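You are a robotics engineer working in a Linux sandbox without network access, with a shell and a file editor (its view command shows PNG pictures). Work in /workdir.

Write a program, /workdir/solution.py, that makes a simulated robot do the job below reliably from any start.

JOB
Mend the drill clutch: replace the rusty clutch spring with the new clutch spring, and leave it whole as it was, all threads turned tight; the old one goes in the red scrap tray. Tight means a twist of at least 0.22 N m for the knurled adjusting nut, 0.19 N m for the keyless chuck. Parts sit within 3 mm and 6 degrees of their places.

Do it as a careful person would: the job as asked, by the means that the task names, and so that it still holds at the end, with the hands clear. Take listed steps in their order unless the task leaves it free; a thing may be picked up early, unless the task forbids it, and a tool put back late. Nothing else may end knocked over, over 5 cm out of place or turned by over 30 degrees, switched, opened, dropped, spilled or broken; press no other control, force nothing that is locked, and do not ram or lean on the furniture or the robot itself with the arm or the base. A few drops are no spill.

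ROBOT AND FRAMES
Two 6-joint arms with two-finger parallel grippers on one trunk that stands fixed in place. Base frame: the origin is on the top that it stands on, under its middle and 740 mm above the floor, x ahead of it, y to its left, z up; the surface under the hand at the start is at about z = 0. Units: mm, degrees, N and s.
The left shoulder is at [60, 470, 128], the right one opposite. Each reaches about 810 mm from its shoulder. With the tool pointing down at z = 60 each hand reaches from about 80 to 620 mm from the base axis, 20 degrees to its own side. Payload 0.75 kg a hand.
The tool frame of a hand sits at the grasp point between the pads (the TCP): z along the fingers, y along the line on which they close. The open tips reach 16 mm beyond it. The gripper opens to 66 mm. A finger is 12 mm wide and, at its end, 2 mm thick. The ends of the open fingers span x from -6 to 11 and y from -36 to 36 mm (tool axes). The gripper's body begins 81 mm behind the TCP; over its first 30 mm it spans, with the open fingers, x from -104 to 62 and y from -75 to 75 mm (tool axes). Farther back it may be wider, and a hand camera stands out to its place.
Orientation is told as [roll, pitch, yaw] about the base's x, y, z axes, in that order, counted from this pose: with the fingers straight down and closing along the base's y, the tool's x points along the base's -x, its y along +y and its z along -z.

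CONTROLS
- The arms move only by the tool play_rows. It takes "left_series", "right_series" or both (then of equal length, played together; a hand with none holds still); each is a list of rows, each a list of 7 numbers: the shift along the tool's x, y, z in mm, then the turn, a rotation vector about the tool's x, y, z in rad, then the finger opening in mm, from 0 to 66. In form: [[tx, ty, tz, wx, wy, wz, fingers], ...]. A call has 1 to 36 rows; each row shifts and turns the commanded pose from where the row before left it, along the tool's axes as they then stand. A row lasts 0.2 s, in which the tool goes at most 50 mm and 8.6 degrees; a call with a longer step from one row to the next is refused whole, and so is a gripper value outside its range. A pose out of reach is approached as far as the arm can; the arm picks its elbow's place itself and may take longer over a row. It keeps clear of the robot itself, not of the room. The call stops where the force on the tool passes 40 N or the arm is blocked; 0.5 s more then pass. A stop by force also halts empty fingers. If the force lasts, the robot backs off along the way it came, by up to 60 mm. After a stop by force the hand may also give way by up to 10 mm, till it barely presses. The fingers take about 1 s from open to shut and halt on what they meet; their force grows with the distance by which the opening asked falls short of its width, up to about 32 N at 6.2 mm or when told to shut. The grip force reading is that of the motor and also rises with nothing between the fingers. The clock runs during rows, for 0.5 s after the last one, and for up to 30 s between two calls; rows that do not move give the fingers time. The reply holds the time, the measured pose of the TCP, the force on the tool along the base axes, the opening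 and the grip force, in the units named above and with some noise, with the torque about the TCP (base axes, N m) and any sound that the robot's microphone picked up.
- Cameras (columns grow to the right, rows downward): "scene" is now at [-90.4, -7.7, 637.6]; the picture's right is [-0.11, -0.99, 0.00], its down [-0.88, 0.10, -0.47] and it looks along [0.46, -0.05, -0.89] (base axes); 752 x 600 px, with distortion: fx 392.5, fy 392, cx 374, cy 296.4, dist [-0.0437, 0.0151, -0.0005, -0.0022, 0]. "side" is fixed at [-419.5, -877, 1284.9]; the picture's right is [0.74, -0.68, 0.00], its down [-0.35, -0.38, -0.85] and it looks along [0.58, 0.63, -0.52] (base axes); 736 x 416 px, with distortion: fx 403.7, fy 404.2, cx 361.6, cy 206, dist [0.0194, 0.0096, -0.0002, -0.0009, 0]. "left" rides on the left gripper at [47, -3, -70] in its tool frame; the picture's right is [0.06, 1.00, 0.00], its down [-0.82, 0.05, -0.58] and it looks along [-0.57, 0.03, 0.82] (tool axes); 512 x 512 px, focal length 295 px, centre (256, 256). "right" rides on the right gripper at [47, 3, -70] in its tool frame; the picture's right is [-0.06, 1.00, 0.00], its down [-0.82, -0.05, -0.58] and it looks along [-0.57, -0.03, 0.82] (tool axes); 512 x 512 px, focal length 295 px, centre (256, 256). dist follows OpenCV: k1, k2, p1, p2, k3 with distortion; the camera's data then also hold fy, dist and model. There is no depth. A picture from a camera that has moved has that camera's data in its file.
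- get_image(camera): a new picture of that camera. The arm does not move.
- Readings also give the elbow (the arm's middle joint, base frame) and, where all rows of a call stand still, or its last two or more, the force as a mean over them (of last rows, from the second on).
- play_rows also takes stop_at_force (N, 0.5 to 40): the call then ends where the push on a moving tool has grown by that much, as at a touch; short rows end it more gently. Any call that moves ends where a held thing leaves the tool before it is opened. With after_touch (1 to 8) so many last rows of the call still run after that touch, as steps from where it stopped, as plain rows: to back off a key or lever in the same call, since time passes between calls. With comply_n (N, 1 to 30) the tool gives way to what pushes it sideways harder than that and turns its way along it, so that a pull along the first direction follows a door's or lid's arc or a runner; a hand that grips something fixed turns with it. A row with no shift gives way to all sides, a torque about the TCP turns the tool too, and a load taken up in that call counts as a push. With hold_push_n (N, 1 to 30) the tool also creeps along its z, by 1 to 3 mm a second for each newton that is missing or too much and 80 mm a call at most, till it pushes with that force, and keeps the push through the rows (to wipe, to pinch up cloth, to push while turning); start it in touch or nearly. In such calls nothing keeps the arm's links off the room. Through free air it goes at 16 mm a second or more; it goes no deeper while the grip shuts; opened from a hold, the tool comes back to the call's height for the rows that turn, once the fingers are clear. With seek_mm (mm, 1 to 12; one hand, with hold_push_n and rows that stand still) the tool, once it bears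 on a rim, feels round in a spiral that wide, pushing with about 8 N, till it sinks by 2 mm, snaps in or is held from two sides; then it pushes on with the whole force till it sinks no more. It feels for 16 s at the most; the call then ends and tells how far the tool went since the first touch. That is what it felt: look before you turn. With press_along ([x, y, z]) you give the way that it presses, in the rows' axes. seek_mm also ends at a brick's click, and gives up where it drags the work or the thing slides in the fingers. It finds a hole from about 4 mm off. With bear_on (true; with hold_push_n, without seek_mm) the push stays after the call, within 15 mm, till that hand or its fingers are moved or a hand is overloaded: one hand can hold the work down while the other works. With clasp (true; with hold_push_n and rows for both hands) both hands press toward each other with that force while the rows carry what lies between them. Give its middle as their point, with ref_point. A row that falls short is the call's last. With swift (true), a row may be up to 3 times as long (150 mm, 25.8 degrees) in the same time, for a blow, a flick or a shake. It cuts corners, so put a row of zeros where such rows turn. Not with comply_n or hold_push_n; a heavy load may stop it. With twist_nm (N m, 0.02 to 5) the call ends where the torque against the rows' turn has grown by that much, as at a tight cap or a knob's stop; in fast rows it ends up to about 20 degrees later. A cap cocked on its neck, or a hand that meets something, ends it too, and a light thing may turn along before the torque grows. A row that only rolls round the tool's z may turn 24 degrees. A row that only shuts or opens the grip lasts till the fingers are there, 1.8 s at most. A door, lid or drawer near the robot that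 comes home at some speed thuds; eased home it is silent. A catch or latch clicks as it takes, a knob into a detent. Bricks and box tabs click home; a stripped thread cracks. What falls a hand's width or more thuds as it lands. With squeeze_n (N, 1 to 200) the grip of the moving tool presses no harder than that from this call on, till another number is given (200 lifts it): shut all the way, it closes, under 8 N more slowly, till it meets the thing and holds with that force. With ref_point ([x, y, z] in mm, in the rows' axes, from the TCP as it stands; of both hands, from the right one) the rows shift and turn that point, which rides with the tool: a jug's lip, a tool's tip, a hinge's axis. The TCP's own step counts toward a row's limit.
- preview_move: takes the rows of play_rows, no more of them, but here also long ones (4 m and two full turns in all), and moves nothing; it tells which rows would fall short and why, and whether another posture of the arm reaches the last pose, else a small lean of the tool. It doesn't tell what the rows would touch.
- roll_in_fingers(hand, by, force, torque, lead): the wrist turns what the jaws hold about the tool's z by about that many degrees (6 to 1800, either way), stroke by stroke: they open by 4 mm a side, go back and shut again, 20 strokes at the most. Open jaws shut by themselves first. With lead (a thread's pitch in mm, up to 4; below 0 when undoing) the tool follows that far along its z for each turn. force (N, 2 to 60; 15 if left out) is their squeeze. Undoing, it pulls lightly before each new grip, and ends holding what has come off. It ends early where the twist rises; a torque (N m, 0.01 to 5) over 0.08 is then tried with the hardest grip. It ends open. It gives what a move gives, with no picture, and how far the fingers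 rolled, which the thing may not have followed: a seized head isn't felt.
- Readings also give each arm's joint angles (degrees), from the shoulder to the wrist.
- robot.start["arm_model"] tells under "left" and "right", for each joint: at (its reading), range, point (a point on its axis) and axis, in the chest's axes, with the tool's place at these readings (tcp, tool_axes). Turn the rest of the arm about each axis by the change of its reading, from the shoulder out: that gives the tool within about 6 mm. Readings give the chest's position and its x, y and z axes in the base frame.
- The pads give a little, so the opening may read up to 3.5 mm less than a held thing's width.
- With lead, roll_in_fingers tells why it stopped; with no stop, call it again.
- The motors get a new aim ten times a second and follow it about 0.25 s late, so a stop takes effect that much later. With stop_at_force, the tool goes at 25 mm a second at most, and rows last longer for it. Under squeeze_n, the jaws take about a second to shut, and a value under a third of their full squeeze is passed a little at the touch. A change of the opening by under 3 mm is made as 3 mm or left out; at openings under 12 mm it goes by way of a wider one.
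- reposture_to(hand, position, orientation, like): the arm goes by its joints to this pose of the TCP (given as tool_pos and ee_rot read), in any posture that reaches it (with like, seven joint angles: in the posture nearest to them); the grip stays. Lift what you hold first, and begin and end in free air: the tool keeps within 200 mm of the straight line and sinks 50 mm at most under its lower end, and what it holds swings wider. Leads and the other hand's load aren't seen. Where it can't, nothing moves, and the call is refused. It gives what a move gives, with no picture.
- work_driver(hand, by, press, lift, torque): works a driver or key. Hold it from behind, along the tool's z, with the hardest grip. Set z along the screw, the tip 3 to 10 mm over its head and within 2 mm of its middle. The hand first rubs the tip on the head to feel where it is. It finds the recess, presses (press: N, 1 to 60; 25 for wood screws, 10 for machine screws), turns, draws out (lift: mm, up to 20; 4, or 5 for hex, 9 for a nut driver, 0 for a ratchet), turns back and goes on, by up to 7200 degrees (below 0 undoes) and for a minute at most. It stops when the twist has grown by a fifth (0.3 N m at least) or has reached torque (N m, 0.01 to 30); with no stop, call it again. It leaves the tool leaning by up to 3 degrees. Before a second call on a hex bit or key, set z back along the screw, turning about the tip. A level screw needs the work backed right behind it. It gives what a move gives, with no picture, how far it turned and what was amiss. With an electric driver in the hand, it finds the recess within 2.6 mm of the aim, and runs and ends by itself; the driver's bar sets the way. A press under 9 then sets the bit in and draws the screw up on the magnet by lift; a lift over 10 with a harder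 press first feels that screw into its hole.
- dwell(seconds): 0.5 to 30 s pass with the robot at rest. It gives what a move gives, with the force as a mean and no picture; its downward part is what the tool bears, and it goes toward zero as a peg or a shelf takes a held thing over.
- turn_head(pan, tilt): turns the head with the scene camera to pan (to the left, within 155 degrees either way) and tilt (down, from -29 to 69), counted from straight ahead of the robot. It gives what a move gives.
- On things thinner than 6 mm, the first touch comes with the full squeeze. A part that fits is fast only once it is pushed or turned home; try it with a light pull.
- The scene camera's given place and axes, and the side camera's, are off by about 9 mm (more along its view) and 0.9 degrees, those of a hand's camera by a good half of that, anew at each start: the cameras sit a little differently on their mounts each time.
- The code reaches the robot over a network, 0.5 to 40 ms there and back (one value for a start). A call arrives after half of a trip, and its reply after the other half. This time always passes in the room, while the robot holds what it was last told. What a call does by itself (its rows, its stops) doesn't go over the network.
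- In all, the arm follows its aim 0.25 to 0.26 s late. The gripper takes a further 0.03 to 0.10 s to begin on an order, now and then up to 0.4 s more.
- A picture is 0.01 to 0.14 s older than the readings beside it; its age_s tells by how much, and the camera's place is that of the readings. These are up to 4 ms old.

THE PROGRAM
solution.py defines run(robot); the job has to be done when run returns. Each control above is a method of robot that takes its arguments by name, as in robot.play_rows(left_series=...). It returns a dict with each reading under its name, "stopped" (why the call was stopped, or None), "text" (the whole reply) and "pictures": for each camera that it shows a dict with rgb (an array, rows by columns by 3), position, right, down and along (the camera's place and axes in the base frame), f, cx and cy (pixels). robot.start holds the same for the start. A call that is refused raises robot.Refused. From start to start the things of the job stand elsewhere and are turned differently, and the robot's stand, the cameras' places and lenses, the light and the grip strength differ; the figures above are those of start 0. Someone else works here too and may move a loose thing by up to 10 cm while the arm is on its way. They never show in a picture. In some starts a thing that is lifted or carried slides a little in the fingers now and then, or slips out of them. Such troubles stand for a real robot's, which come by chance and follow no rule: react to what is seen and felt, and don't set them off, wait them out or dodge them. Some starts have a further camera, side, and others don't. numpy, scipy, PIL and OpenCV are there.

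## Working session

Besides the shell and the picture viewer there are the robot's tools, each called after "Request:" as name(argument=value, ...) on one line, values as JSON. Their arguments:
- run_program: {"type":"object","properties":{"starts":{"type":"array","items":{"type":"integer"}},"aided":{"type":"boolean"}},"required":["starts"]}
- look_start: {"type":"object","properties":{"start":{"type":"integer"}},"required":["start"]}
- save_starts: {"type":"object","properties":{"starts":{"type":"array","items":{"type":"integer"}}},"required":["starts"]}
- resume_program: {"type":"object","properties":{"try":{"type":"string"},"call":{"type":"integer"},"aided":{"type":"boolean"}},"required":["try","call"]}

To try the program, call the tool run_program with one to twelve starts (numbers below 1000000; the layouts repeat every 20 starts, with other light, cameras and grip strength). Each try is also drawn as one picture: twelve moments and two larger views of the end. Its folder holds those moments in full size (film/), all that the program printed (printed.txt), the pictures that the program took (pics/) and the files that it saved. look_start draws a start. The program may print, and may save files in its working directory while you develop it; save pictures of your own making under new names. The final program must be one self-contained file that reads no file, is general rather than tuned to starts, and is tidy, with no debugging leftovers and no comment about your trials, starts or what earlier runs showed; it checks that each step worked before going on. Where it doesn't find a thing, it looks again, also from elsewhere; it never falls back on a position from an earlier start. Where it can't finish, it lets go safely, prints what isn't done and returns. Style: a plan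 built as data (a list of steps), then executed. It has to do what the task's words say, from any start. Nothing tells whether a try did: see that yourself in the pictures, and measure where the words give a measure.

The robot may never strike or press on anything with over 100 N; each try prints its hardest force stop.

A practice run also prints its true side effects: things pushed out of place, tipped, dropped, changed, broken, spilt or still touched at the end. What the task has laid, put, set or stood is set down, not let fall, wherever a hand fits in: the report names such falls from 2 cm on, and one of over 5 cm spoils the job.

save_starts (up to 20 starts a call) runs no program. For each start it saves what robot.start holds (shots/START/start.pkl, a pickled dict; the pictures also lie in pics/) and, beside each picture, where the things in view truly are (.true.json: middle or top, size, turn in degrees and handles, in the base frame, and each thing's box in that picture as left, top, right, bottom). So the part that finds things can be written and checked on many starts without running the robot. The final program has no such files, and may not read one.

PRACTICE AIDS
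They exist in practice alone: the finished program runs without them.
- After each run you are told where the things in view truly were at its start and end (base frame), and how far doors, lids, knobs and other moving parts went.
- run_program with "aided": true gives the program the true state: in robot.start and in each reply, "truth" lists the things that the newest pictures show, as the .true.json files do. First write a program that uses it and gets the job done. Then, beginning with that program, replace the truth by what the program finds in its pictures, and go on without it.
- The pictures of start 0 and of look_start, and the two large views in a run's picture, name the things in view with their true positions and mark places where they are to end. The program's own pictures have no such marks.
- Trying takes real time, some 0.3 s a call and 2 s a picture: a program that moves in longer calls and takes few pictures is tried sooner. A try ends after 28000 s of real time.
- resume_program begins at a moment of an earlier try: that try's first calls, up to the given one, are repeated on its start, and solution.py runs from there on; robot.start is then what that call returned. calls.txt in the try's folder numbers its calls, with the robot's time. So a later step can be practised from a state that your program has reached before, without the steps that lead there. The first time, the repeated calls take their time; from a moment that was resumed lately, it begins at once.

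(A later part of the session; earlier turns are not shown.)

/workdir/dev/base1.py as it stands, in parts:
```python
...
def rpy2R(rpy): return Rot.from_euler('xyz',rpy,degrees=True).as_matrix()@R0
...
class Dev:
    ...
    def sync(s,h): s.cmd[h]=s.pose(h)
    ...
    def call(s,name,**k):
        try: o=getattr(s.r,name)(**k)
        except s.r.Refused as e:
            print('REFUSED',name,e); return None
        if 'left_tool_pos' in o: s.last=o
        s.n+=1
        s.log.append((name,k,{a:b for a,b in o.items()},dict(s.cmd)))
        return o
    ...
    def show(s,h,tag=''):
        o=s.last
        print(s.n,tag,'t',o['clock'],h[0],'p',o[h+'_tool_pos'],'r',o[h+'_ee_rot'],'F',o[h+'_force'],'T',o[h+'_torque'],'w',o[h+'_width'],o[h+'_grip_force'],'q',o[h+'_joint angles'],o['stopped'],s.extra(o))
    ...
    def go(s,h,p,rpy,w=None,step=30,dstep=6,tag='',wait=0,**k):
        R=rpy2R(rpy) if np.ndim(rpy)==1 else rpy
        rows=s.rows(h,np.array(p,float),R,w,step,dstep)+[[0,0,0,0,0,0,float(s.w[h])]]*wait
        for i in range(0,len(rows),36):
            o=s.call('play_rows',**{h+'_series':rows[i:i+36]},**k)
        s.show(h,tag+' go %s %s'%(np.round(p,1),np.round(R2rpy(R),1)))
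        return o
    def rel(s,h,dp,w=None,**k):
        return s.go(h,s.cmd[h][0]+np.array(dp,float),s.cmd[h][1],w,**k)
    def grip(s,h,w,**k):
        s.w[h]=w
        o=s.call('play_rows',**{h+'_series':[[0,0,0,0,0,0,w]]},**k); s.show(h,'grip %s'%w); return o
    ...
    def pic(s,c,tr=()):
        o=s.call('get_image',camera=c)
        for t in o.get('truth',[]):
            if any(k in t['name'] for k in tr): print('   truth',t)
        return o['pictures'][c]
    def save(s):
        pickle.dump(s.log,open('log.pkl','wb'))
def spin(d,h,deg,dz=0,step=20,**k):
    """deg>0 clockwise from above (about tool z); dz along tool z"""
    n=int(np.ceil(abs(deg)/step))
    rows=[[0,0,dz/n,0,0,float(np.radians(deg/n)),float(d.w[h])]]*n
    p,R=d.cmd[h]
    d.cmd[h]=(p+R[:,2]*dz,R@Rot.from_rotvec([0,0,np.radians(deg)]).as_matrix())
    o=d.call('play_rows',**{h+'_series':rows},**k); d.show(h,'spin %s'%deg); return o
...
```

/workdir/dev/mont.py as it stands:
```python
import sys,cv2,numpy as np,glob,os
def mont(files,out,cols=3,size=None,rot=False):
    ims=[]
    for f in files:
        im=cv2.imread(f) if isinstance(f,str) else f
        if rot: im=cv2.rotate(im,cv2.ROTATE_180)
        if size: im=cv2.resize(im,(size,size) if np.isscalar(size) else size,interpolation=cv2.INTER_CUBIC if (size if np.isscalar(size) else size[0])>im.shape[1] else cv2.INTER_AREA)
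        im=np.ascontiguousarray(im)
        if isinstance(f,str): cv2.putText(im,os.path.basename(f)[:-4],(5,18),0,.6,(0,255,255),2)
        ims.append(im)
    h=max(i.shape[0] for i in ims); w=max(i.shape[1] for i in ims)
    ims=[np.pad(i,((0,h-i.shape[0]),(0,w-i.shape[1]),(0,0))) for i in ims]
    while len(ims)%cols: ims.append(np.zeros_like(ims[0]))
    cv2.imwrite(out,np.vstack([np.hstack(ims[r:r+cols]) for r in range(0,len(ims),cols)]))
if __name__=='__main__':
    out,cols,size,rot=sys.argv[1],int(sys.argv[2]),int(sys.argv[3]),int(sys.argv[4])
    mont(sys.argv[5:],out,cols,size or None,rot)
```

View /workdir/pics/a.png

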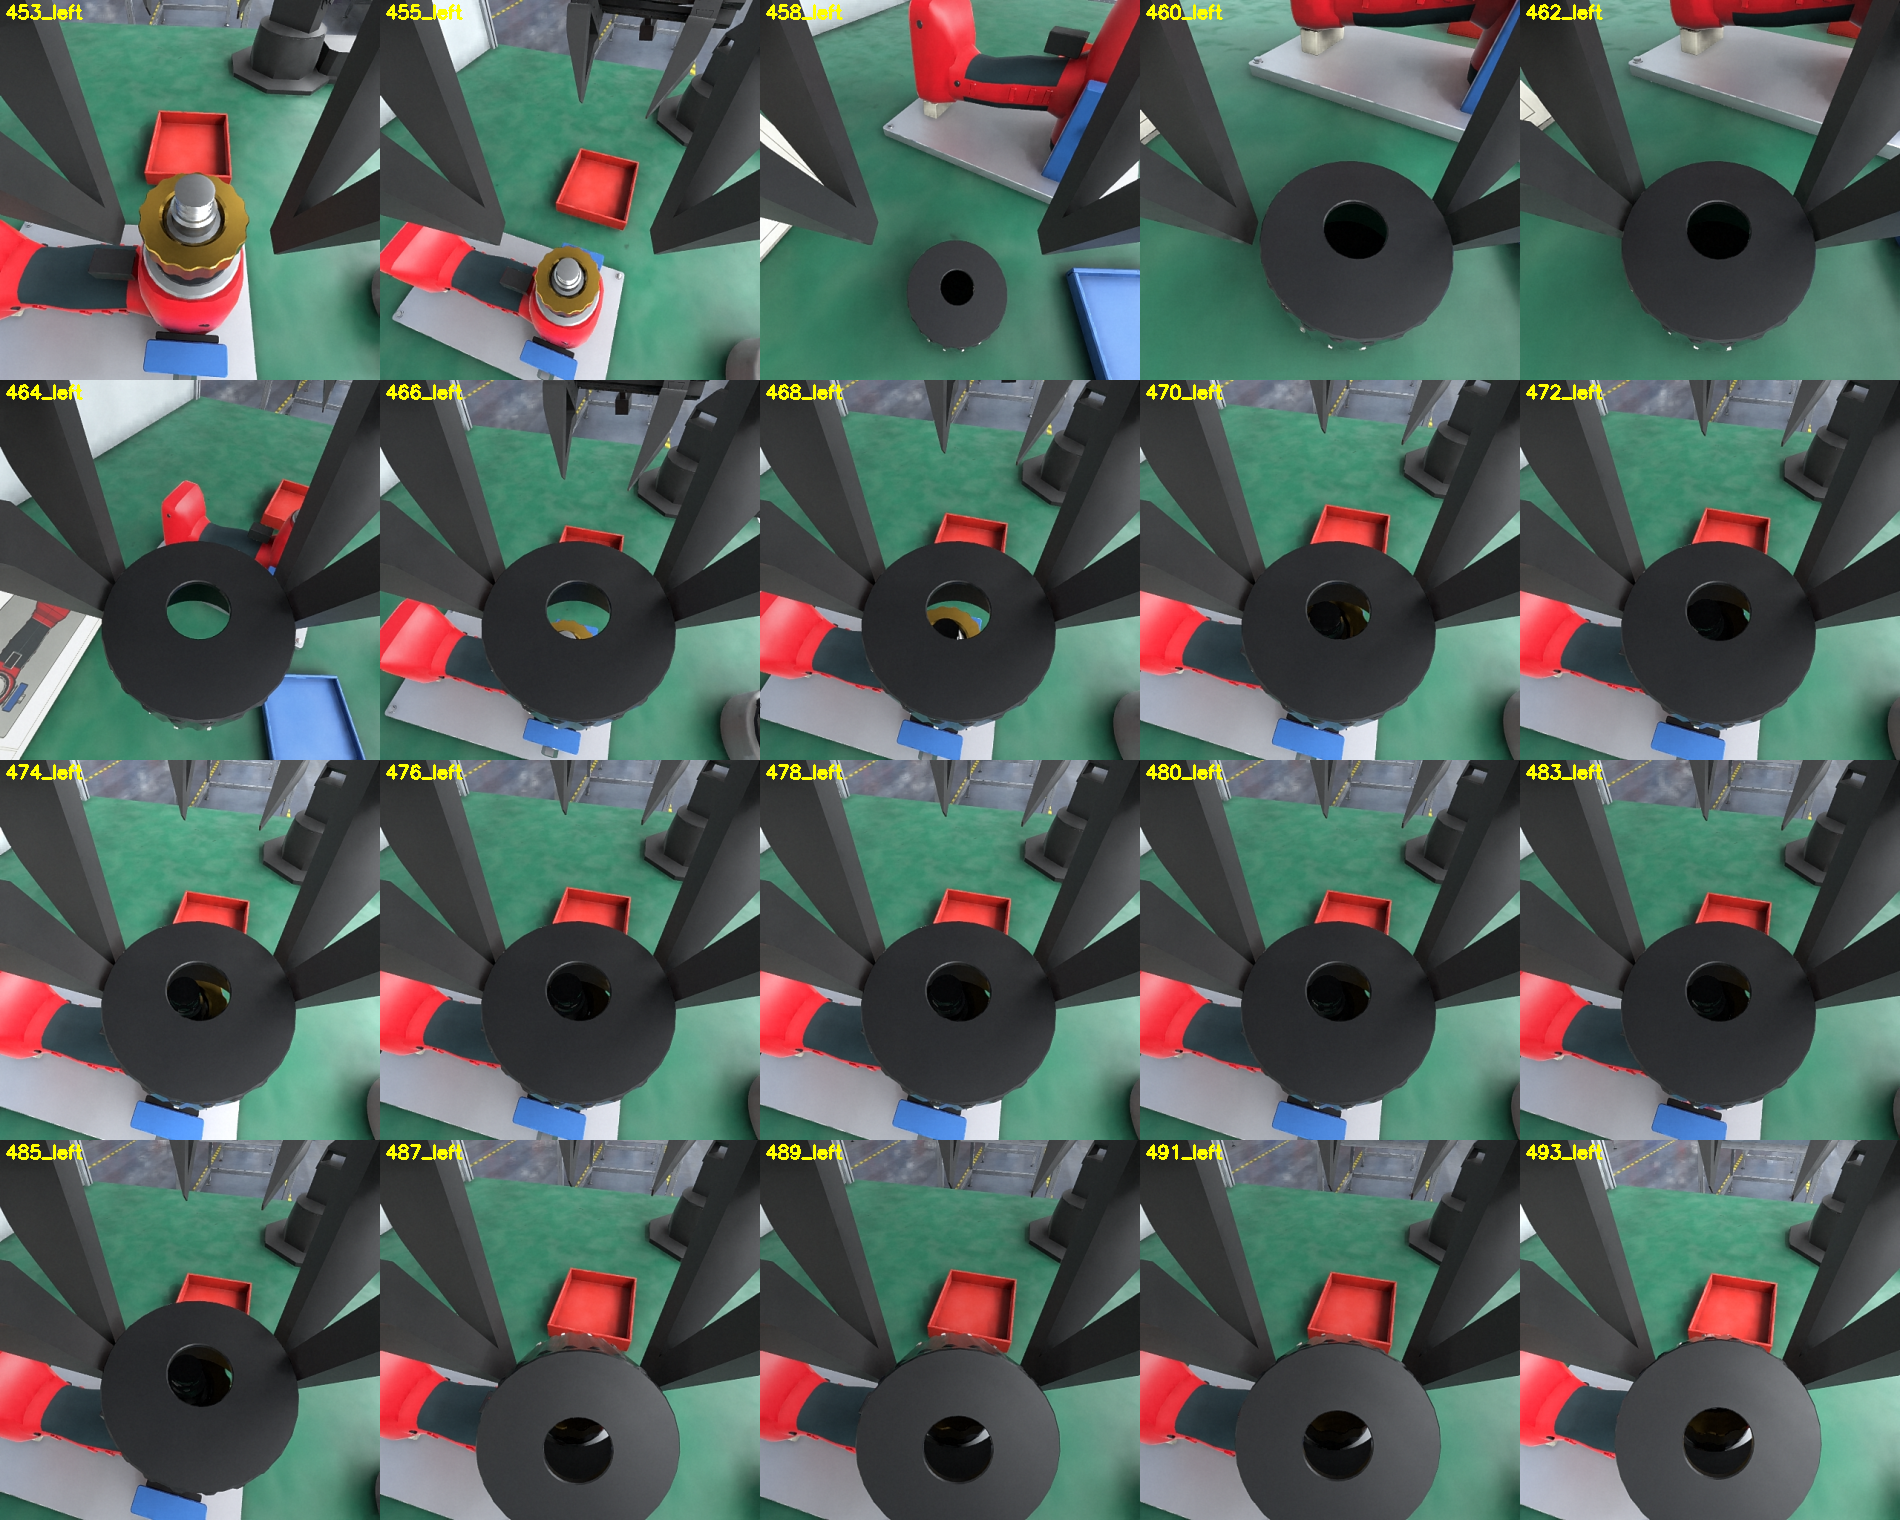

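```bash
cd /workdir; cat >> dev/base1.py <<'EOF'
def repo(d,h,p,rpy,**k):
    o=d.call('reposture_to',hand=h,position=[float(x) for x in p],orientation=[float(x) for x in rpy],**k)
    d.cmd[h]=(np.array(p,float),rpy2R(rpy)); d.show(h,'repo %s %s'%(p,rpy)); return o
EOF
cat dev/base1.py > solution.py; cat >> solution.py <<'EOF'
def run(robot):
    d=Dev(robot)
    L='left'
    d.w[L]=0
    d.sync(L)
    d.grip(L,60)
    d.go(L,[230,0,240],[0,0,-70])
    repo(d,L,[230,0,240],[0,0,-70])
    d.rel(L,[0,0,0])
    repo(d,L,[260,180,220],[0,0,-60])
    d.rel(L,[0,0,0],w=66)
    d.go(L,[270,180,90],[0,0,-60]); d.pic(L,['collar'])
    d.go(L,[272,181,20],[0,0,-60],step=8); d.pic(L,['collar'])
    d.grip(L,0,squeeze_n=200); d.pic(L,['collar'])
    d.go(L,[272,181,230],[0,0,-60]); d.pic(L,['collar'])
    d.go(L,[231,1,240],[0,0,-76]); d.pic(L,['collar'])
    d.go(L,[231,1,222],[0,0,-76]); d.pic(L,['collar'])
    for i in range(3):
        d.rel(L,[0,0,-12],step=3,stop_at_force=10); d.pic(L,['collar'])
    for i in range(12):
        o=d.rel(L,[0,0,-5],step=2.5); d.pic(L,['collar'])
        if 'heard' in o['text']: break
    d.save()
EOF
```

```text
(no output)
```

Request:
resume_program(try="012_start0", call=393, aided=true)

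```text
start 0: the program ran to its end; ended at 457 s after 44 calls; force stops 0; side effects: rw collar is still touched; picture: runs/015_start0/film.png
truly, at the start (base frame, mm): clutch spring middle [145.0, 151.0, 12.0], turned -62.0 degrees; clutch collar middle [230.0, 0.0, 154.0], turned -90.0 degrees; keyless chuck middle [230.0, 0.0, 206.0], turned -90.0 degrees; red scrap tray top [240.0, -200.0, 4.0], turned -90.0 degrees; leaflet middle [473.0, 371.0, 133.0], turned -79.0 degrees; scrap tray middle [240.0, -200.0, 13.0], turned -90.0 degrees
truly, at the end (base frame, mm): knurled adjusting nut middle [230.0, 0.0, 162.0], turned -140.0 degrees; clutch collar middle [230.0, 0.0, 154.0], turned -91.0 degrees; keyless chuck middle [188.0, 283.0, 32.0], turned -48.0 degrees; rusty clutch spring middle [109.0, 261.0, 8.0], turned -89.0 degrees; red scrap tray top [240.0, -200.0, 4.0], turned -90.0 degrees; scrap tray middle [240.0, -200.0, 13.0], turned -90.0 degrees; spares tray middle [145.0, 151.0, 6.0], turned -62.0 degrees; leaflet middle [473.0, 371.0, 133.0], turned -79.0 degrees
, 'yaw': -91.0, 'tilt': 2, 'foot_top_z': [135.0, 176.0]}
31  go [231.   1. 166.] [  0.   0. -76.] t 451.0 l p [231.4, 2.4, 154.2] r [-0.2, 1.8, -75.8] F [5.0, -13.1, 8.1] T [0.27, 0.16, 0.01] w 51.5 32.0 q [69.9, 30.7, 0.0, 59.6, 0.0, 91.5, -6.0] None []
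   truth {'name': 'clutch collar', 'centre': [230.0, -1.0, 155.0], 'size': [53.0, 53.0, 39.0], 'yaw': -91.0, 'tilt': 1, 'foot_top_z': [135.0, 176.0]}
33  go [231.   1. 161.] [  0.   0. -76.] t 451.9 l p [231.2, 2.5, 153.5] r [-0.1, 1.0, -75.8] F [5.3, -11.1, 10.4] T [0.2, 0.06, 0.03] w 51.5 32.5 q [69.9, 30.0, 0.0, 60.9, 0.0, 90.2, -6.0] None []
   truth {'name': 'clutch collar', 'centre': [230.0, -1.0, 155.0], 'size': [53.0, 53.0, 39.0], 'yaw': -91.0, 'tilt': 1, 'foot_top_z': [135.0, 175.0]}
35  go [231.   1. 156.] [  0.   0. -76.] t 452.9 l p [231.2, 2.5, 153.4] r [0.0, 0.7, -75.8] F [1.8, -6.0, 12.7] T [0.25, 0.11, 0.0] w 51.5 32.0 q [69.9, 29.8, 0.0, 61.3, 0.0, 89.7, -6.0] None []
   truth {'name': 'clutch collar', 'centre': [230.0, -1.0, 155.0], 'size': [53.0, 53.0, 39.0], 'yaw': -91.0, 'tilt': 0, 'foot_top_z': [135.0, 175.0]}
37  go [231.   1. 151.] [  0.   0. -76.] t 453.9 l p [231.1, 2.6, 153.3] r [0.0, 0.1, -75.9] F [3.1, -7.1, 16.7] T [0.37, 0.13, 0.01] w 51.5 31.1 q [69.9, 29.2, 0.0, 62.3, 0.0, 88.6, -6.0] None []
   truth {'name': 'clutch collar', 'centre': [230.0, 0.0, 155.0], 'size': [53.0, 53.0, 39.0], 'yaw': -91.0, 'tilt': 0, 'foot_top_z': [135.0, 174.0]}
39  go [231.   1. 146.] [  0.   0. -76.] t 454.8 l p [231.1, 2.6, 153.2] r [0.1, -0.5, -75.9] F [2.1, -3.2, 19.0] T [0.36, 0.14, 0.05] w 51.5 31.8 q [69.9, 28.7, 0.0, 63.1, 0.0, 87.8, -6.0] None []
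   truth {'name': 'clutch collar', 'centre': [230.0, 0.0, 155.0], 'size': [53.0, 53.0, 39.0], 'yaw': -91.0, 'tilt': 0, 'foot_top_z': [135.0, 174.0]}
41  go [231.   1. 141.] [  0.   0. -76.] t 455.8 l p [231.0, 2.6, 153.1] r [0.1, -0.8, -75.9] F [-0.8, 2.9, 21.8] T [0.34, 0.14, 0.0] w 51.5 32.1 q [69.9, 28.4, 0.0, 63.6, 0.0, 87.2, -6.0] None []
   truth {'name': 'clutch collar', 'centre': [230.0, -1.0, 155.0], 'size': [53.0, 53.0, 39.0], 'yaw': -91.0, 'tilt': 0, 'foot_top_z': [135.0, 174.0]}
43  go [231.   1. 136.] [  0.   0. -76.] t 456.7 l p [231.3, 2.7, 151.5] r [0.2, -1.1, -75.9] F [-1.1, 1.8, 25.6] T [0.29, 0.11, 0.01] w 51.5 32.0 q [69.9, 28.2, 0.0, 64.3, -0.1, 86.4, -6.1] None ['heard: snap']
   truth {'name': 'clutch collar', 'centre': [230.0, 0.0, 154.0], 'size': [53.0, 53.0, 39.0], 'yaw': -91.0, 'tilt': 0, 'foot_top_z': [134.0, 173.0]}
```

```bash
cd /workdir; cat runs/015_start0/printed.txt | cut -c1-390; tail -2 runs/015_start0/calls.txt
```

```text
1 grip 60 t 427.2 l p [230.3, 1.4, 172.7] r [-0.1, 0.8, -89.9] F [0.7, -1.6, -0.1] T [0.3, -0.01, 0.03] w 59.6 0.1 q [70.1, 30.1, 0.0, 57.1, -0.2, 93.6, -19.8] None []
2  go [230   0 240] [  0.   0. -70.] t 428.4 l p [229.3, -1.2, 242.6] r [-0.1, -0.8, -74.3] F [-4.9, 16.5, -9.3] T [-0.2, -0.04, -0.01] w 59.6 0.1 q [70.2, 33.1, 0.0, 38.4, 0.1, 107.8, -4.1] None []
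3 repo [230, 0, 240] [0, 0, -70] t 429.1 l p [229.5, -1.2, 237.5] r [0.0, 0.2, -70.4] F [1.0, -2.3, 4.7] T [0.07, 0.1, -0.03] w 59.6 0.0 q [70.2, 33.8, 0.0, 38.2, 0.0, 108.3, -0.2] None []
4  go [230.   0. 240.] [  0.   0. -70.] t 429.9 l p [229.5, -1.2, 235.9] r [0.0, 0.5, -70.2] F [-0.7, 0.5, 1.8] T [-0.13, -0.09, -0.01] w 59.6 0.1 q [70.2, 33.9, 0.0, 38.3, 0.0, 108.4, 0.0] None []
5 repo [260, 180, 220] [0, 0, -60] t 431.7 l p [260.4, 178.8, 211.8] r [-0.2, 1.6, -60.2] F [5.2, -8.5, 4.1] T [0.28, 0.11, -0.01] w 59.6 0.0 q [55.4, 0.0, 0.0, 93.1, 0.1, 88.5, -4.8] None []
6  go [260. 180. 220.] [  0.   0. -60.] t 432.8 l p [259.8, 179.3, 212.1] r [-0.4, 1.8, -60.1] F [-3.4, 5.6, -4.6] T [-0.22, -0.13, -0.01] w 65.5 0.1 q [55.4, 0.0, 0.0, 93.2, 0.2, 88.7, -4.8] None []
7  go [270 180  90] [  0.   0. -60.] t 434.3 l p [269.2, 179.5, 90.6] r [0.0, 0.3, -60.1] F [0.5, -0.1, 3.6] T [0.2, 0.11, 0.01] w 65.5 0.0 q [54.3, 5.7, 0.0, 110.0, -0.1, 64.7, -5.9] None []
   truth {'name': 'clutch collar', 'centre': [270.0, 180.0, 20.0], 'size': [53.0, 53.0, 39.0], 'yaw': -74.0, 'tilt': 0, 'foot_top_z': [0.0, 39.0]}
9  go [272 181  20] [  0.   0. -60.] t 436.7 l p [270.3, 180.9, 18.4] r [0.0, 0.3, -60.1] F [1.2, -2.6, 4.2] T [0.19, 0.18, 0.02] w 65.5 0.2 q [54.0, 13.0, 0.0, 116.0, -0.1, 51.3, -6.1] None []
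   truth {'name': 'clutch collar', 'centre': [270.0, 180.0, 20.0], 'size': [53.0, 53.0, 39.0], 'yaw': -74.0, 'tilt': 0, 'foot_top_z': [0.0, 39.0]}
11 grip 0 t 438.4 l p [270.4, 181.0, 17.6] r [0.0, 0.4, -60.1] F [-2.2, 1.9, 4.6] T [-0.26, 0.01, 0.0] w 51.5 31.8 q [54.0, 13.2, 0.0, 116.0, -0.1, 51.3, -6.1] None []
   truth {'name': 'clutch collar', 'centre': [270.0, 179.0, 20.0], 'size': [53.0, 53.0, 39.0], 'yaw': -74.0, 'tilt': 0, 'foot_top_z': [0.0, 39.0]}
13  go [272 181 230] [  0.   0. -60.] t 440.3 l p [271.3, 181.4, 216.1] r [0.0, 2.2, -59.9] F [0.8, -0.2, -5.7] T [-0.18, -0.13, -0.01] w 51.5 32.1 q [53.9, 1.1, 0.0, 91.0, -0.3, 90.1, -6.0] None []
   truth {'name': 'clutch collar', 'centre': [270.0, 178.0, 218.0], 'size': [53.0, 53.0, 39.0], 'yaw': -75.0, 'tilt': 2, 'foot_top_z': [197.0, 238.0]}
15  go [231   1 240] [  0.   0. -76.] t 442.3 l p [229.6, 2.8, 232.1] r [-0.1, 0.9, -75.7] F [-5.2, 15.0, -8.3] T [-0.19, -0.06, 0.01] w 51.5 32.5 q [70.0, 32.7, 0.0, 41.1, 0.0, 107.2, -5.7] None []
   truth {'name': 'clutch collar', 'centre': [228.0, -1.0, 233.0], 'size': [53.0, 53.0, 39.0], 'yaw': -91.0, 'tilt': 1, 'foot_top_z': [214.0, 253.0]}
17  go [231   1 222] [  0.   0. -76.] t 443.0 l p [230.5, -0.2, 207.2] r [-0.2, 1.8, -75.8] F [6.0, -17.8, 5.2] T [0.24, 0.1, 0.01] w 51.5 32.1 q [70.1, 32.8, 0.0, 45.9, 0.0, 103.2, -5.8] None []
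   truth {'name': 'clutch collar', 'centre': [229.0, -4.0, 208.0], 'size': [53.0, 53.0, 39.0], 'yaw': -91.0, 'tilt': 2, 'foot_top_z': [188.0, 229.0]}
19  go [231.   1. 210.] [  0.   0. -76.] t 444.4 l p [230.7, -0.6, 192.4] r [-0.2, 2.1, -75.8] F [7.7, -20.4, 5.5] T [0.28, 0.11, -0.01] w 51.5 31.6 q [70.1, 32.5, 0.0, 49.3, 0.0, 100.4, -5.8] None []
   truth {'name': 'clutch collar', 'centre': [229.0, -4.0, 194.0], 'size': [53.0, 53.0, 39.0], 'yaw': -91.0, 'tilt': 2, 'foot_top_z': [173.0, 214.0]}
21  go [231.   1. 198.] [  0.   0. -76.] t 445.7 l p [230.5, -0.3, 179.1] r [-0.2, 2.2, -75.8] F [7.3, -20.5, 4.6] T [0.3, 0.11, 0.0] w 51.5 32.0 q [70.1, 32.0, 0.0, 52.8, 0.0, 97.5, -5.8] None []
   truth {'name': 'clutch collar', 'centre': [229.0, -4.0, 180.0], 'size': [53.0, 53.0, 39.0], 'yaw': -91.0, 'tilt': 2, 'foot_top_z': [160.0, 201.0]}
23  go [231.   1. 186.] [  0.   0. -76.] t 447.1 l p [230.4, -0.2, 168.4] r [-0.2, 2.1, -75.8] F [6.4, -18.8, 4.5] T [0.27, 0.07, -0.03] w 51.5 32.4 q [70.1, 31.6, 0.0, 55.4, 0.0, 95.1, -5.8] None []
   truth {'name': 'clutch collar', 'centre': [229.0, -3.0, 170.0], 'size': [53.0, 53.0, 39.0], 'yaw': -91.0, 'tilt': 2, 'foot_top_z': [149.0, 190.0]}
25  go [231.   1. 181.] [  0.   0. -76.] t 448.0 l p [230.1, 0.7, 163.2] r [-0.2, 2.1, -75.8] F [5.8, -18.8, 3.1] T [0.31, 0.1, -0.04] w 51.5 32.2 q [70.1, 31.4, 0.0, 56.8, 0.0, 94.0, -5.8] None []
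   truth {'name': 'clutch collar', 'centre': [229.0, -3.0, 164.0], 'size': [53.0, 53.0, 39.0], 'yaw': -91.0, 'tilt': 2, 'foot_top_z': [144.0, 185.0]}
27  go [231.   1. 176.] [  0.   0. -76.] t 449.0 l p [230.5, 0.7, 159.4] r [-0.2, 1.9, -75.8] F [5.1, -15.3, 3.4] T [0.26, 0.08, 0.02] w 51.5 32.2 q [70.0, 31.1, 0.0, 57.9, 0.0, 92.9, -5.8] None []
   truth {'name': 'clutch collar', 'centre': [229.0, -2.0, 161.0], 'size': [53.0, 53.0, 39.0], 'yaw': -91.0, 'tilt': 2, 'foot_top_z': [140.0, 181.0]}
29  go [231.   1. 171.] [  0.   0. -76.] t 450.0 l p [231.4, 2.4, 154.4] r [-0.2, 2.2, -75.7] F [5.9, -16.7, 3.6] T [0.29, 0.11, 0.02] w 51.5 32.1 q [69.9, 31.1, 0.0, 59.0, 0.0, 92.2, -5.9] None []
   truth {'name': 'clutch collar', 'centre': [230.0, -1.0, 155.0], 'size': [53.0, 53.0, 39.0], 'yaw': -91.0, 'tilt': 2, 'foot_top_z': [135.0, 176.0]}
31  go [231.   1. 166.] [  0.   0. -76.] t 451.0 l p [231.4, 2.4, 154.2] r [-0.2, 1.8, -75.8] F [5.0, -13.1, 8.1] T [0.27, 0.16, 0.01] w 51.5 32.0 q [69.9, 30.7, 0.0, 59.6, 0.0, 91.5, -6.0] None []
   truth {'name': 'clutch collar', 'centre': [230.0, -1.0, 155.0], 'size': [53.0, 53.0, 39.0], 'yaw': -91.0, 'tilt': 1, 'foot_top_z': [135.0, 176.0]}
33  go [231.   1. 161.] [  0.   0. -76.] t 451.9 l p [231.2, 2.5, 153.5] r [-0.1, 1.0, -75.8] F [5.3, -11.1, 10.4] T [0.2, 0.06, 0.03] w 51.5 32.5 q [69.9, 30.0, 0.0, 60.9, 0.0, 90.2, -6.0] None []
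   truth {'name': 'clutch collar', 'centre': [230.0, -1.0, 155.0], 'size': [53.0, 53.0, 39.0], 'yaw': -91.0, 'tilt': 1, 'foot_top_z': [135.0, 175.0]}
35  go [231.   1. 156.] [  0.   0. -76.] t 452.9 l p [231.2, 2.5, 153.4] r [0.0, 0.7, -75.8] F [1.8, -6.0, 12.7] T [0.25, 0.11, 0.0] w 51.5 32.0 q [69.9, 29.8, 0.0, 61.3, 0.0, 89.7, -6.0] None []
   truth {'name': 'clutch collar', 'centre': [230.0, -1.0, 155.0], 'size': [53.0, 53.0, 39.0], 'yaw': -91.0, 'tilt': 0, 'foot_top_z': [135.0, 175.0]}
37  go [231.   1. 151.] [  0.   0. -76.] t 453.9 l p [231.1, 2.6, 153.3] r [0.0, 0.1, -75.9] F [3.1, -7.1, 16.7] T [0.37, 0.13, 0.01] w 51.5 31.1 q [69.9, 29.2, 0.0, 62.3, 0.0, 88.6, -6.0] None []
   truth {'name': 'clutch collar', 'centre': [230.0, 0.0, 155.0], 'size': [53.0, 53.0, 39.0], 'yaw': -91.0, 'tilt': 0, 'foot_top_z': [135.0, 174.0]}
39  go [231.   1. 146.] [  0.   0. -76.] t 454.8 l p [231.1, 2.6, 153.2] r [0.1, -0.5, -75.9] F [2.1, -3.2, 19.0] T [0.36, 0.14, 0.05] w 51.5 31.8 q [69.9, 28.7, 0.0, 63.1, 0.0, 87.8, -6.0] None []
   truth {'name': 'clutch collar', 'centre': [230.0, 0.0, 155.0], 'size': [53.0, 53.0, 39.0], 'yaw': -91.0, 'tilt': 0, 'foot_top_z': [135.0, 174.0]}
41  go [231.   1. 141.] [  0.   0. -76.] t 455.8 l p [231.0, 2.6, 153.1] r [0.1, -0.8, -75.9] F [-0.8, 2.9, 21.8] T [0.34, 0.14, 0.0] w 51.5 32.1 q [69.9, 28.4, 0.0, 63.6, 0.0, 87.2, -6.0] None []
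   truth {'name': 'clutch collar', 'centre': [230.0, -1.0, 155.0], 'size': [53.0, 53.0, 39.0], 'yaw': -91.0, 'tilt': 0, 'foot_top_z': [135.0, 174.0]}
43  go [231.   1. 136.] [  0.   0. -76.] t 456.7 l p [231.3, 2.7, 151.5] r [0.2, -1.1, -75.9] F [-1.1, 1.8, 25.6] T [0.29, 0.11, 0.01] w 51.5 32.0 q [69.9, 28.2, 0.0, 64.3, -0.1, 86.4, -6.1] None ['heard: snap']
   truth {'name': 'clutch collar', 'centre': [230.0, 0.0, 154.0], 'size': [53.0, 53.0, 39.0], 'yaw': -91.0, 'tilt': 0, 'foot_top_z': [134.0, 173.0]}
436 456.7 s play_rows
437 456.7 s get_image
```

```bash
cd /workdir; cat dev/base1.py > solution.py; cat >> solution.py <<'EOF'
def run(robot):
    d=Dev(robot)
    L='left'
    d.w[L]=0
    d.cmd[L]=(np.array([231,1,136.]),rpy2R([0,0,-76]))
    d.go(L,[231,1,160],[0,0,-76])
    d.grip(L,66)
    d.go(L,[230,0,240],[0,0,-70]); d.pic(L,['collar'])
    d.go(L,[190,283,220],[0,0,-55])
    d.go(L,[190,283,110],[0,0,-55]); d.pic(L,['chuck'])
    d.go(L,[190,283,36],[0,0,-55],step=8); d.pic(L,['chuck'])
    d.grip(L,0,squeeze_n=200); d.pic(L,['chuck'])
    d.go(L,[190,283,245],[0,0,-55]); d.pic(L,['chuck'])
    d.go(L,[232,2,250],[0,0,-70]); d.pic(L,['chuck'])
    d.go(L,[232,2,240],[0,0,-70]); d.pic(L,['chuck'])
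    for i in range(3):
        d.rel(L,[0,0,-7],step=3); d.pic(L,['chuck'])
    for i in range(4):
        spin(d,L,40,0.3); d.pic(L,['chuck'])
    d.save()
EOF
```

```text
(no output)
```

Request:
resume_program(try="015_start0", call=437, aided=true)

```text
start 0: the program ran to its end; ended at 481 s after 31 calls; force stops 0; side effects: rw chuck is still touched; picture: runs/016_start0/film.png
truly, at the start (base frame, mm): clutch spring middle [145.0, 151.0, 12.0], turned -62.0 degrees; clutch collar middle [230.0, 0.0, 154.0], turned -90.0 degrees; keyless chuck middle [230.0, 0.0, 206.0], turned -90.0 degrees; red scrap tray top [240.0, -200.0, 4.0], turned -90.0 degrees; leaflet middle [473.0, 371.0, 133.0], turned -79.0 degrees; scrap tray middle [240.0, -200.0, 13.0], turned -90.0 degrees
truly, at the end (base frame, mm): knurled adjusting nut middle [230.0, 0.0, 162.0], turned -140.0 degrees; clutch collar middle [230.0, 0.0, 154.0], turned -91.0 degrees; keyless chuck middle [226.0, 3.0, 214.0], turned 137.0 degrees; rusty clutch spring middle [109.0, 261.0, 8.0], turned -89.0 degrees; red scrap tray top [240.0, -200.0, 4.0], turned -90.0 degrees; scrap tray middle [240.0, -200.0, 13.0], turned -90.0 degrees; spares tray middle [145.0, 151.0, 6.0], turned -62.0 degrees
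-0.2] None []
   truth {'name': 'keyless chuck', 'centre': [234.0, -6.0, 216.0], 'size': [42.0, 42.0, 63.0], 'yaw': -64.0, 'tilt': 2, 'foot_top_z': [184.0, 248.0]}
18  go [232.   2. 233.] [  0.   0. -70.] t 474.9 l p [234.2, -0.7, 218.2] r [0.0, 1.9, -69.8] F [7.1, -20.9, 9.3] T [0.24, 0.15, 0.01] w 40.7 31.9 q [69.7, 34.3, 0.0, 41.1, 0.0, 106.5, -0.2] None []
   truth {'name': 'keyless chuck', 'centre': [233.0, -5.0, 214.0], 'size': [42.0, 42.0, 63.0], 'yaw': -63.0, 'tilt': 2, 'foot_top_z': [182.0, 246.0]}
20  go [232.   2. 226.] [  0.   0. -70.] t 476.1 l p [233.8, 0.2, 218.3] r [0.0, 0.8, -69.8] F [6.7, -19.3, 12.5] T [0.15, 0.1, -0.05] w 40.7 31.6 q [69.7, 32.7, 0.0, 43.9, 0.0, 104.3, -0.2] None []
   truth {'name': 'keyless chuck', 'centre': [233.0, -4.0, 214.0], 'size': [42.0, 42.0, 63.0], 'yaw': -63.0, 'tilt': 1, 'foot_top_z': [183.0, 246.0]}
22  go [232.   2. 219.] [  0.   0. -70.] t 477.2 l p [233.6, 0.7, 218.4] r [0.0, -0.1, -69.8] F [5.7, -16.8, 16.7] T [0.21, 0.14, 0.02] w 40.7 31.8 q [69.7, 31.5, 0.0, 46.0, 0.0, 102.5, -0.2] None []
   truth {'name': 'keyless chuck', 'centre': [233.0, -4.0, 215.0], 'size': [42.0, 42.0, 63.0], 'yaw': -63.0, 'tilt': 0, 'foot_top_z': [183.0, 246.0]}
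24 spin 40 t 478.2 l p [231.2, 1.1, 218.3] r [-0.1, -0.1, -109.6] F [0.3, -2.6, 8.4] T [-0.15, -0.13, 0.08] w 40.7 31.7 q [69.9, 31.0, 0.0, 46.7, 0.1, 102.2, -39.7] None []
   truth {'name': 'keyless chuck', 'centre': [228.0, -3.0, 215.0], 'size': [42.0, 42.0, 63.0], 'yaw': -103.0, 'tilt': 0, 'foot_top_z': [183.0, 246.0]}
26 spin 40 t 479.1 l p [229.7, 1.4, 218.3] r [-0.2, -0.2, -149.5] F [-1.8, 3.9, 3.2] T [-0.18, -0.12, 0.04] w 40.7 31.6 q [70.0, 31.0, 0.0, 46.7, 0.2, 102.4, -79.5] None []
   truth {'name': 'keyless chuck', 'centre': [226.0, -2.0, 215.0], 'size': [42.0, 42.0, 63.0], 'yaw': -143.0, 'tilt': 1, 'foot_top_z': [183.0, 246.0]}
28 spin 40 t 480.1 l p [229.4, 1.5, 218.0] r [-0.2, -0.1, 170.4] F [0.6, -4.1, 8.6] T [0.04, 0.11, 0.03] w 40.7 32.2 q [70.2, 31.0, 0.0, 46.7, 0.0, 102.5, -119.5] None []
   truth {'name': 'keyless chuck', 'centre': [225.0, 1.0, 215.0], 'size': [42.0, 42.0, 63.0], 'yaw': 177.0, 'tilt': 2, 'foot_top_z': [182.0, 247.0]}
30 spin 40 t 481.0 l p [229.5, 2.2, 218.3] r [0.0, -0.3, 130.3] F [0.4, -1.9, 10.3] T [0.21, 0.02, 0.06] w 40.7 31.8 q [70.0, 31.0, 0.0, 46.8, 0.1, 102.5, -159.7] None []
   truth {'name': 'keyless chuck', 'centre': [226.0, 3.0, 214.0], 'size': [42.0, 42.0, 63.0], 'yaw': 137.0, 'tilt': 2, 'foot_top_z': [182.0, 247.0]}
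```

```bash
cd /workdir; cat runs/016_start0/printed.txt | cut -c1-390; tail -2 runs/016_start0/calls.txt; python3 dev/mont.py pics/a.png 5 380 1 $(ls runs/016_start0/pics/*left.png | tail -15)
```

```text
1  go [231   1 160] [  0.   0. -76.] t 457.5 l p [231.4, 2.4, 151.7] r [0.1, 0.5, -76.0] F [-2.9, 10.2, -5.6] T [-0.35, -0.36, -0.01] w 51.5 32.3 q [69.9, 29.5, 0.0, 62.1, -0.1, 88.9, -6.1] None []
2 grip 66 t 459.2 l p [231.3, 2.6, 151.7] r [0.1, 0.6, -76.0] F [-1.9, 5.9, -2.5] T [-0.23, -0.11, -0.03] w 65.5 0.0 q [69.9, 29.6, 0.0, 62.0, -0.1, 89.1, -6.1] None []
3  go [230   0 240] [  0.   0. -70.] t 460.4 l p [230.2, 0.0, 231.6] r [0.0, 1.1, -70.2] F [-5.6, 15.8, -9.3] T [-0.17, -0.07, 0.0] w 65.5 0.1 q [70.1, 33.9, 0.0, 39.1, 0.0, 108.1, -0.1] None []
   truth {'name': 'clutch collar', 'centre': [230.0, 0.0, 154.0], 'size': [53.0, 53.0, 39.0], 'yaw': -91.0, 'tilt': 0, 'foot_top_z': [134.0, 173.0]}
5  go [190 283 220] [  0.   0. -55.] t 462.9 l p [192.4, 279.5, 217.5] r [0.0, 0.4, -55.3] F [3.4, -6.0, 2.7] T [-0.16, -0.23, 0.0] w 65.5 0.1 q [55.2, -23.8, 0.0, 115.5, 0.0, 88.7, -0.1] None []
6  go [190 283 110] [  0.   0. -55.] t 464.2 l p [191.0, 284.0, 110.3] r [0.0, 0.2, -54.8] F [-0.3, -1.1, 4.1] T [0.12, 0.17, 0.04] w 65.5 0.0 q [54.8, -20.0, 0.0, 133.6, 0.0, 66.6, -0.1] None []
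   truth {'name': 'keyless chuck', 'centre': [188.0, 283.0, 32.0], 'size': [42.0, 42.0, 63.0], 'yaw': -48.0, 'tilt': 0, 'foot_top_z': [0.0, 63.0]}
8  go [190 283  36] [  0.   0. -55.] t 466.8 l p [189.3, 284.3, 36.2] r [-0.1, 0.1, -54.8] F [1.2, -0.6, 4.1] T [0.2, 0.2, 0.01] w 65.5 0.2 q [55.1, -11.0, 0.0, 142.3, 0.1, 48.9, 0.3] None []
   truth {'name': 'keyless chuck', 'centre': [188.0, 283.0, 32.0], 'size': [42.0, 42.0, 63.0], 'yaw': -48.0, 'tilt': 0, 'foot_top_z': [0.0, 63.0]}
10 grip 0 t 468.4 l p [189.1, 284.7, 35.2] r [-0.1, 0.3, -55.0] F [-0.6, -0.2, 10.3] T [0.35, -0.11, 0.0] w 40.7 31.6 q [55.0, -10.8, 0.0, 142.3, 0.2, 48.8, -0.1] None []
   truth {'name': 'keyless chuck', 'centre': [188.0, 282.0, 32.0], 'size': [42.0, 42.0, 63.0], 'yaw': -47.0, 'tilt': 0, 'foot_top_z': [0.0, 63.0]}
12  go [190 283 245] [  0.   0. -55.] t 470.4 l p [188.4, 283.2, 236.2] r [-0.2, 1.7, -55.1] F [0.7, 0.4, -6.8] T [-0.2, -0.06, 0.0] w 40.7 31.6 q [55.4, -23.9, 0.0, 112.1, 0.2, 93.6, 0.2] None []
   truth {'name': 'keyless chuck', 'centre': [186.0, 279.0, 232.0], 'size': [42.0, 42.0, 63.0], 'yaw': -48.0, 'tilt': 2, 'foot_top_z': [200.0, 264.0]}
14  go [232   2 250] [  0.   0. -70.] t 473.0 l p [233.5, 1.0, 240.2] r [0.0, 1.4, -69.8] F [-6.4, 17.6, -10.5] T [-0.2, -0.08, 0.02] w 40.7 31.7 q [69.7, 35.5, 0.0, 34.5, 0.0, 111.4, -0.1] None []
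   truth {'name': 'keyless chuck', 'centre': [233.0, -4.0, 237.0], 'size': [42.0, 42.0, 63.0], 'yaw': -64.0, 'tilt': 1, 'foot_top_z': [205.0, 269.0]}
16  go [232   2 240] [  0.   0. -70.] t 473.8 l p [234.4, -1.6, 219.9] r [0.0, 2.6, -69.8] F [8.2, -21.9, 6.9] T [0.25, 0.07, -0.04] w 40.7 31.8 q [69.7, 35.7, 0.0, 38.3, 0.0, 108.7, -0.2] None []
   truth {'name': 'keyless chuck', 'centre': [234.0, -6.0, 216.0], 'size': [42.0, 42.0, 63.0], 'yaw': -64.0, 'tilt': 2, 'foot_top_z': [184.0, 248.0]}
18  go [232.   2. 233.] [  0.   0. -70.] t 474.9 l p [234.2, -0.7, 218.2] r [0.0, 1.9, -69.8] F [7.1, -20.9, 9.3] T [0.24, 0.15, 0.01] w 40.7 31.9 q [69.7, 34.3, 0.0, 41.1, 0.0, 106.5, -0.2] None []
   truth {'name': 'keyless chuck', 'centre': [233.0, -5.0, 214.0], 'size': [42.0, 42.0, 63.0], 'yaw': -63.0, 'tilt': 2, 'foot_top_z': [182.0, 246.0]}
20  go [232.   2. 226.] [  0.   0. -70.] t 476.1 l p [233.8, 0.2, 218.3] r [0.0, 0.8, -69.8] F [6.7, -19.3, 12.5] T [0.15, 0.1, -0.05] w 40.7 31.6 q [69.7, 32.7, 0.0, 43.9, 0.0, 104.3, -0.2] None []
   truth {'name': 'keyless chuck', 'centre': [233.0, -4.0, 214.0], 'size': [42.0, 42.0, 63.0], 'yaw': -63.0, 'tilt': 1, 'foot_top_z': [183.0, 246.0]}
22  go [232.   2. 219.] [  0.   0. -70.] t 477.2 l p [233.6, 0.7, 218.4] r [0.0, -0.1, -69.8] F [5.7, -16.8, 16.7] T [0.21, 0.14, 0.02] w 40.7 31.8 q [69.7, 31.5, 0.0, 46.0, 0.0, 102.5, -0.2] None []
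   truth {'name': 'keyless chuck', 'centre': [233.0, -4.0, 215.0], 'size': [42.0, 42.0, 63.0], 'yaw': -63.0, 'tilt': 0, 'foot_top_z': [183.0, 246.0]}
24 spin 40 t 478.2 l p [231.2, 1.1, 218.3] r [-0.1, -0.1, -109.6] F [0.3, -2.6, 8.4] T [-0.15, -0.13, 0.08] w 40.7 31.7 q [69.9, 31.0, 0.0, 46.7, 0.1, 102.2, -39.7] None []
   truth {'name': 'keyless chuck', 'centre': [228.0, -3.0, 215.0], 'size': [42.0, 42.0, 63.0], 'yaw': -103.0, 'tilt': 0, 'foot_top_z': [183.0, 246.0]}
26 spin 40 t 479.1 l p [229.7, 1.4, 218.3] r [-0.2, -0.2, -149.5] F [-1.8, 3.9, 3.2] T [-0.18, -0.12, 0.04] w 40.7 31.6 q [70.0, 31.0, 0.0, 46.7, 0.2, 102.4, -79.5] None []
   truth {'name': 'keyless chuck', 'centre': [226.0, -2.0, 215.0], 'size': [42.0, 42.0, 63.0], 'yaw': -143.0, 'tilt': 1, 'foot_top_z': [183.0, 246.0]}
28 spin 40 t 480.1 l p [229.4, 1.5, 218.0] r [-0.2, -0.1, 170.4] F [0.6, -4.1, 8.6] T [0.04, 0.11, 0.03] w 40.7 32.2 q [70.2, 31.0, 0.0, 46.7, 0.0, 102.5, -119.5] None []
   truth {'name': 'keyless chuck', 'centre': [225.0, 1.0, 215.0], 'size': [42.0, 42.0, 63.0], 'yaw': 177.0, 'tilt': 2, 'foot_top_z': [182.0, 247.0]}
30 spin 40 t 481.0 l p [229.5, 2.2, 218.3] r [0.0, -0.3, 130.3] F [0.4, -1.9, 10.3] T [0.21, 0.02, 0.06] w 40.7 31.8 q [70.0, 31.0, 0.0, 46.8, 0.1, 102.5, -159.7] None []
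   truth {'name': 'keyless chuck', 'centre': [226.0, 3.0, 214.0], 'size': [42.0, 42.0, 63.0], 'yaw': 137.0, 'tilt': 2, 'foot_top_z': [182.0, 247.0]}
467 481.0 s play_rows
468 481.1 s get_image
```

View /workdir/pics/a.png

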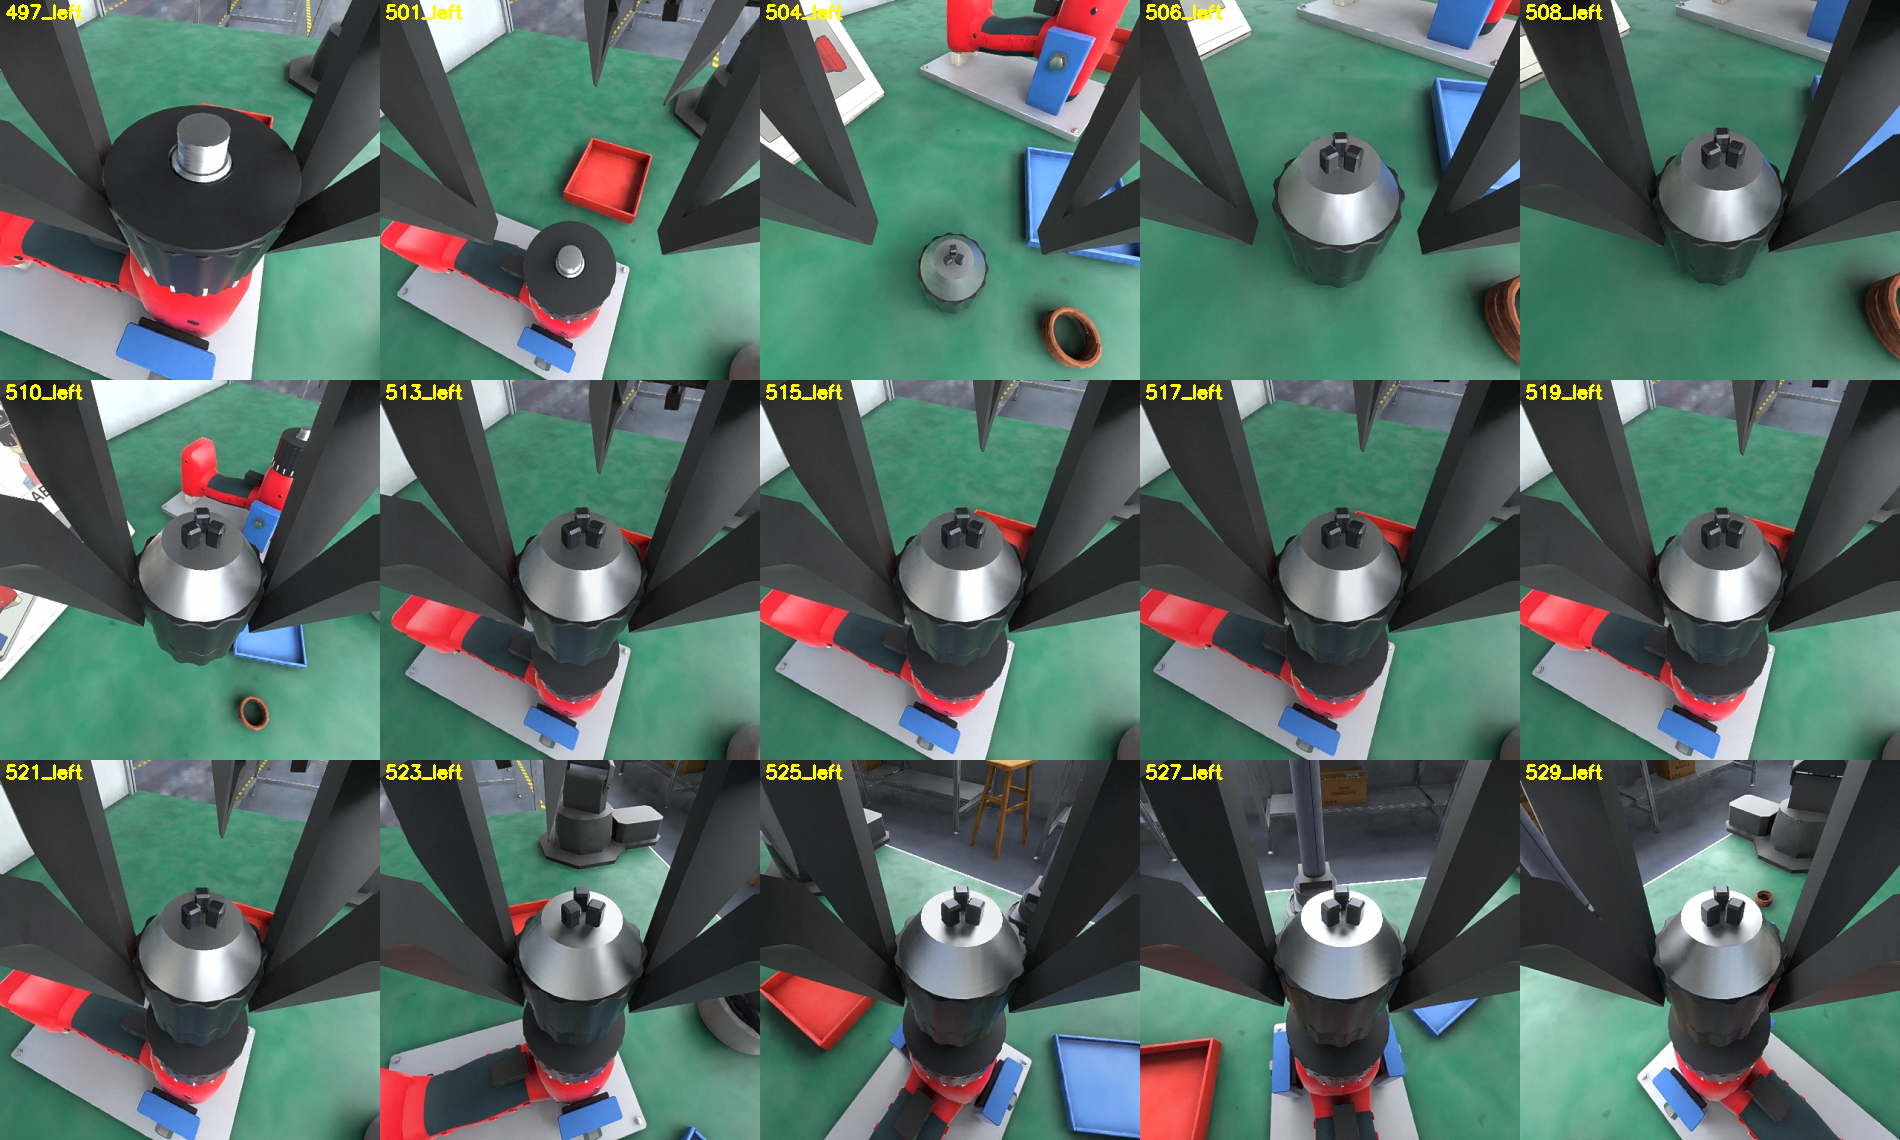

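```bash
cd /workdir; cat dev/base1.py > solution.py; cat >> solution.py <<'EOF'
def run(robot):
    d=Dev(robot)
    L='left'
    d.w[L]=0
    d.cmd[L]=(np.array([232,2,217.8]),rpy2R([0,0,130]))
    d.rel(L,[0,0,6])
    for i in range(10):
        d.rel(L,[0.8,-0.6,0]); d.pic(L,['chuck'])
    d.save()
EOF
```

```text
(no output)
```

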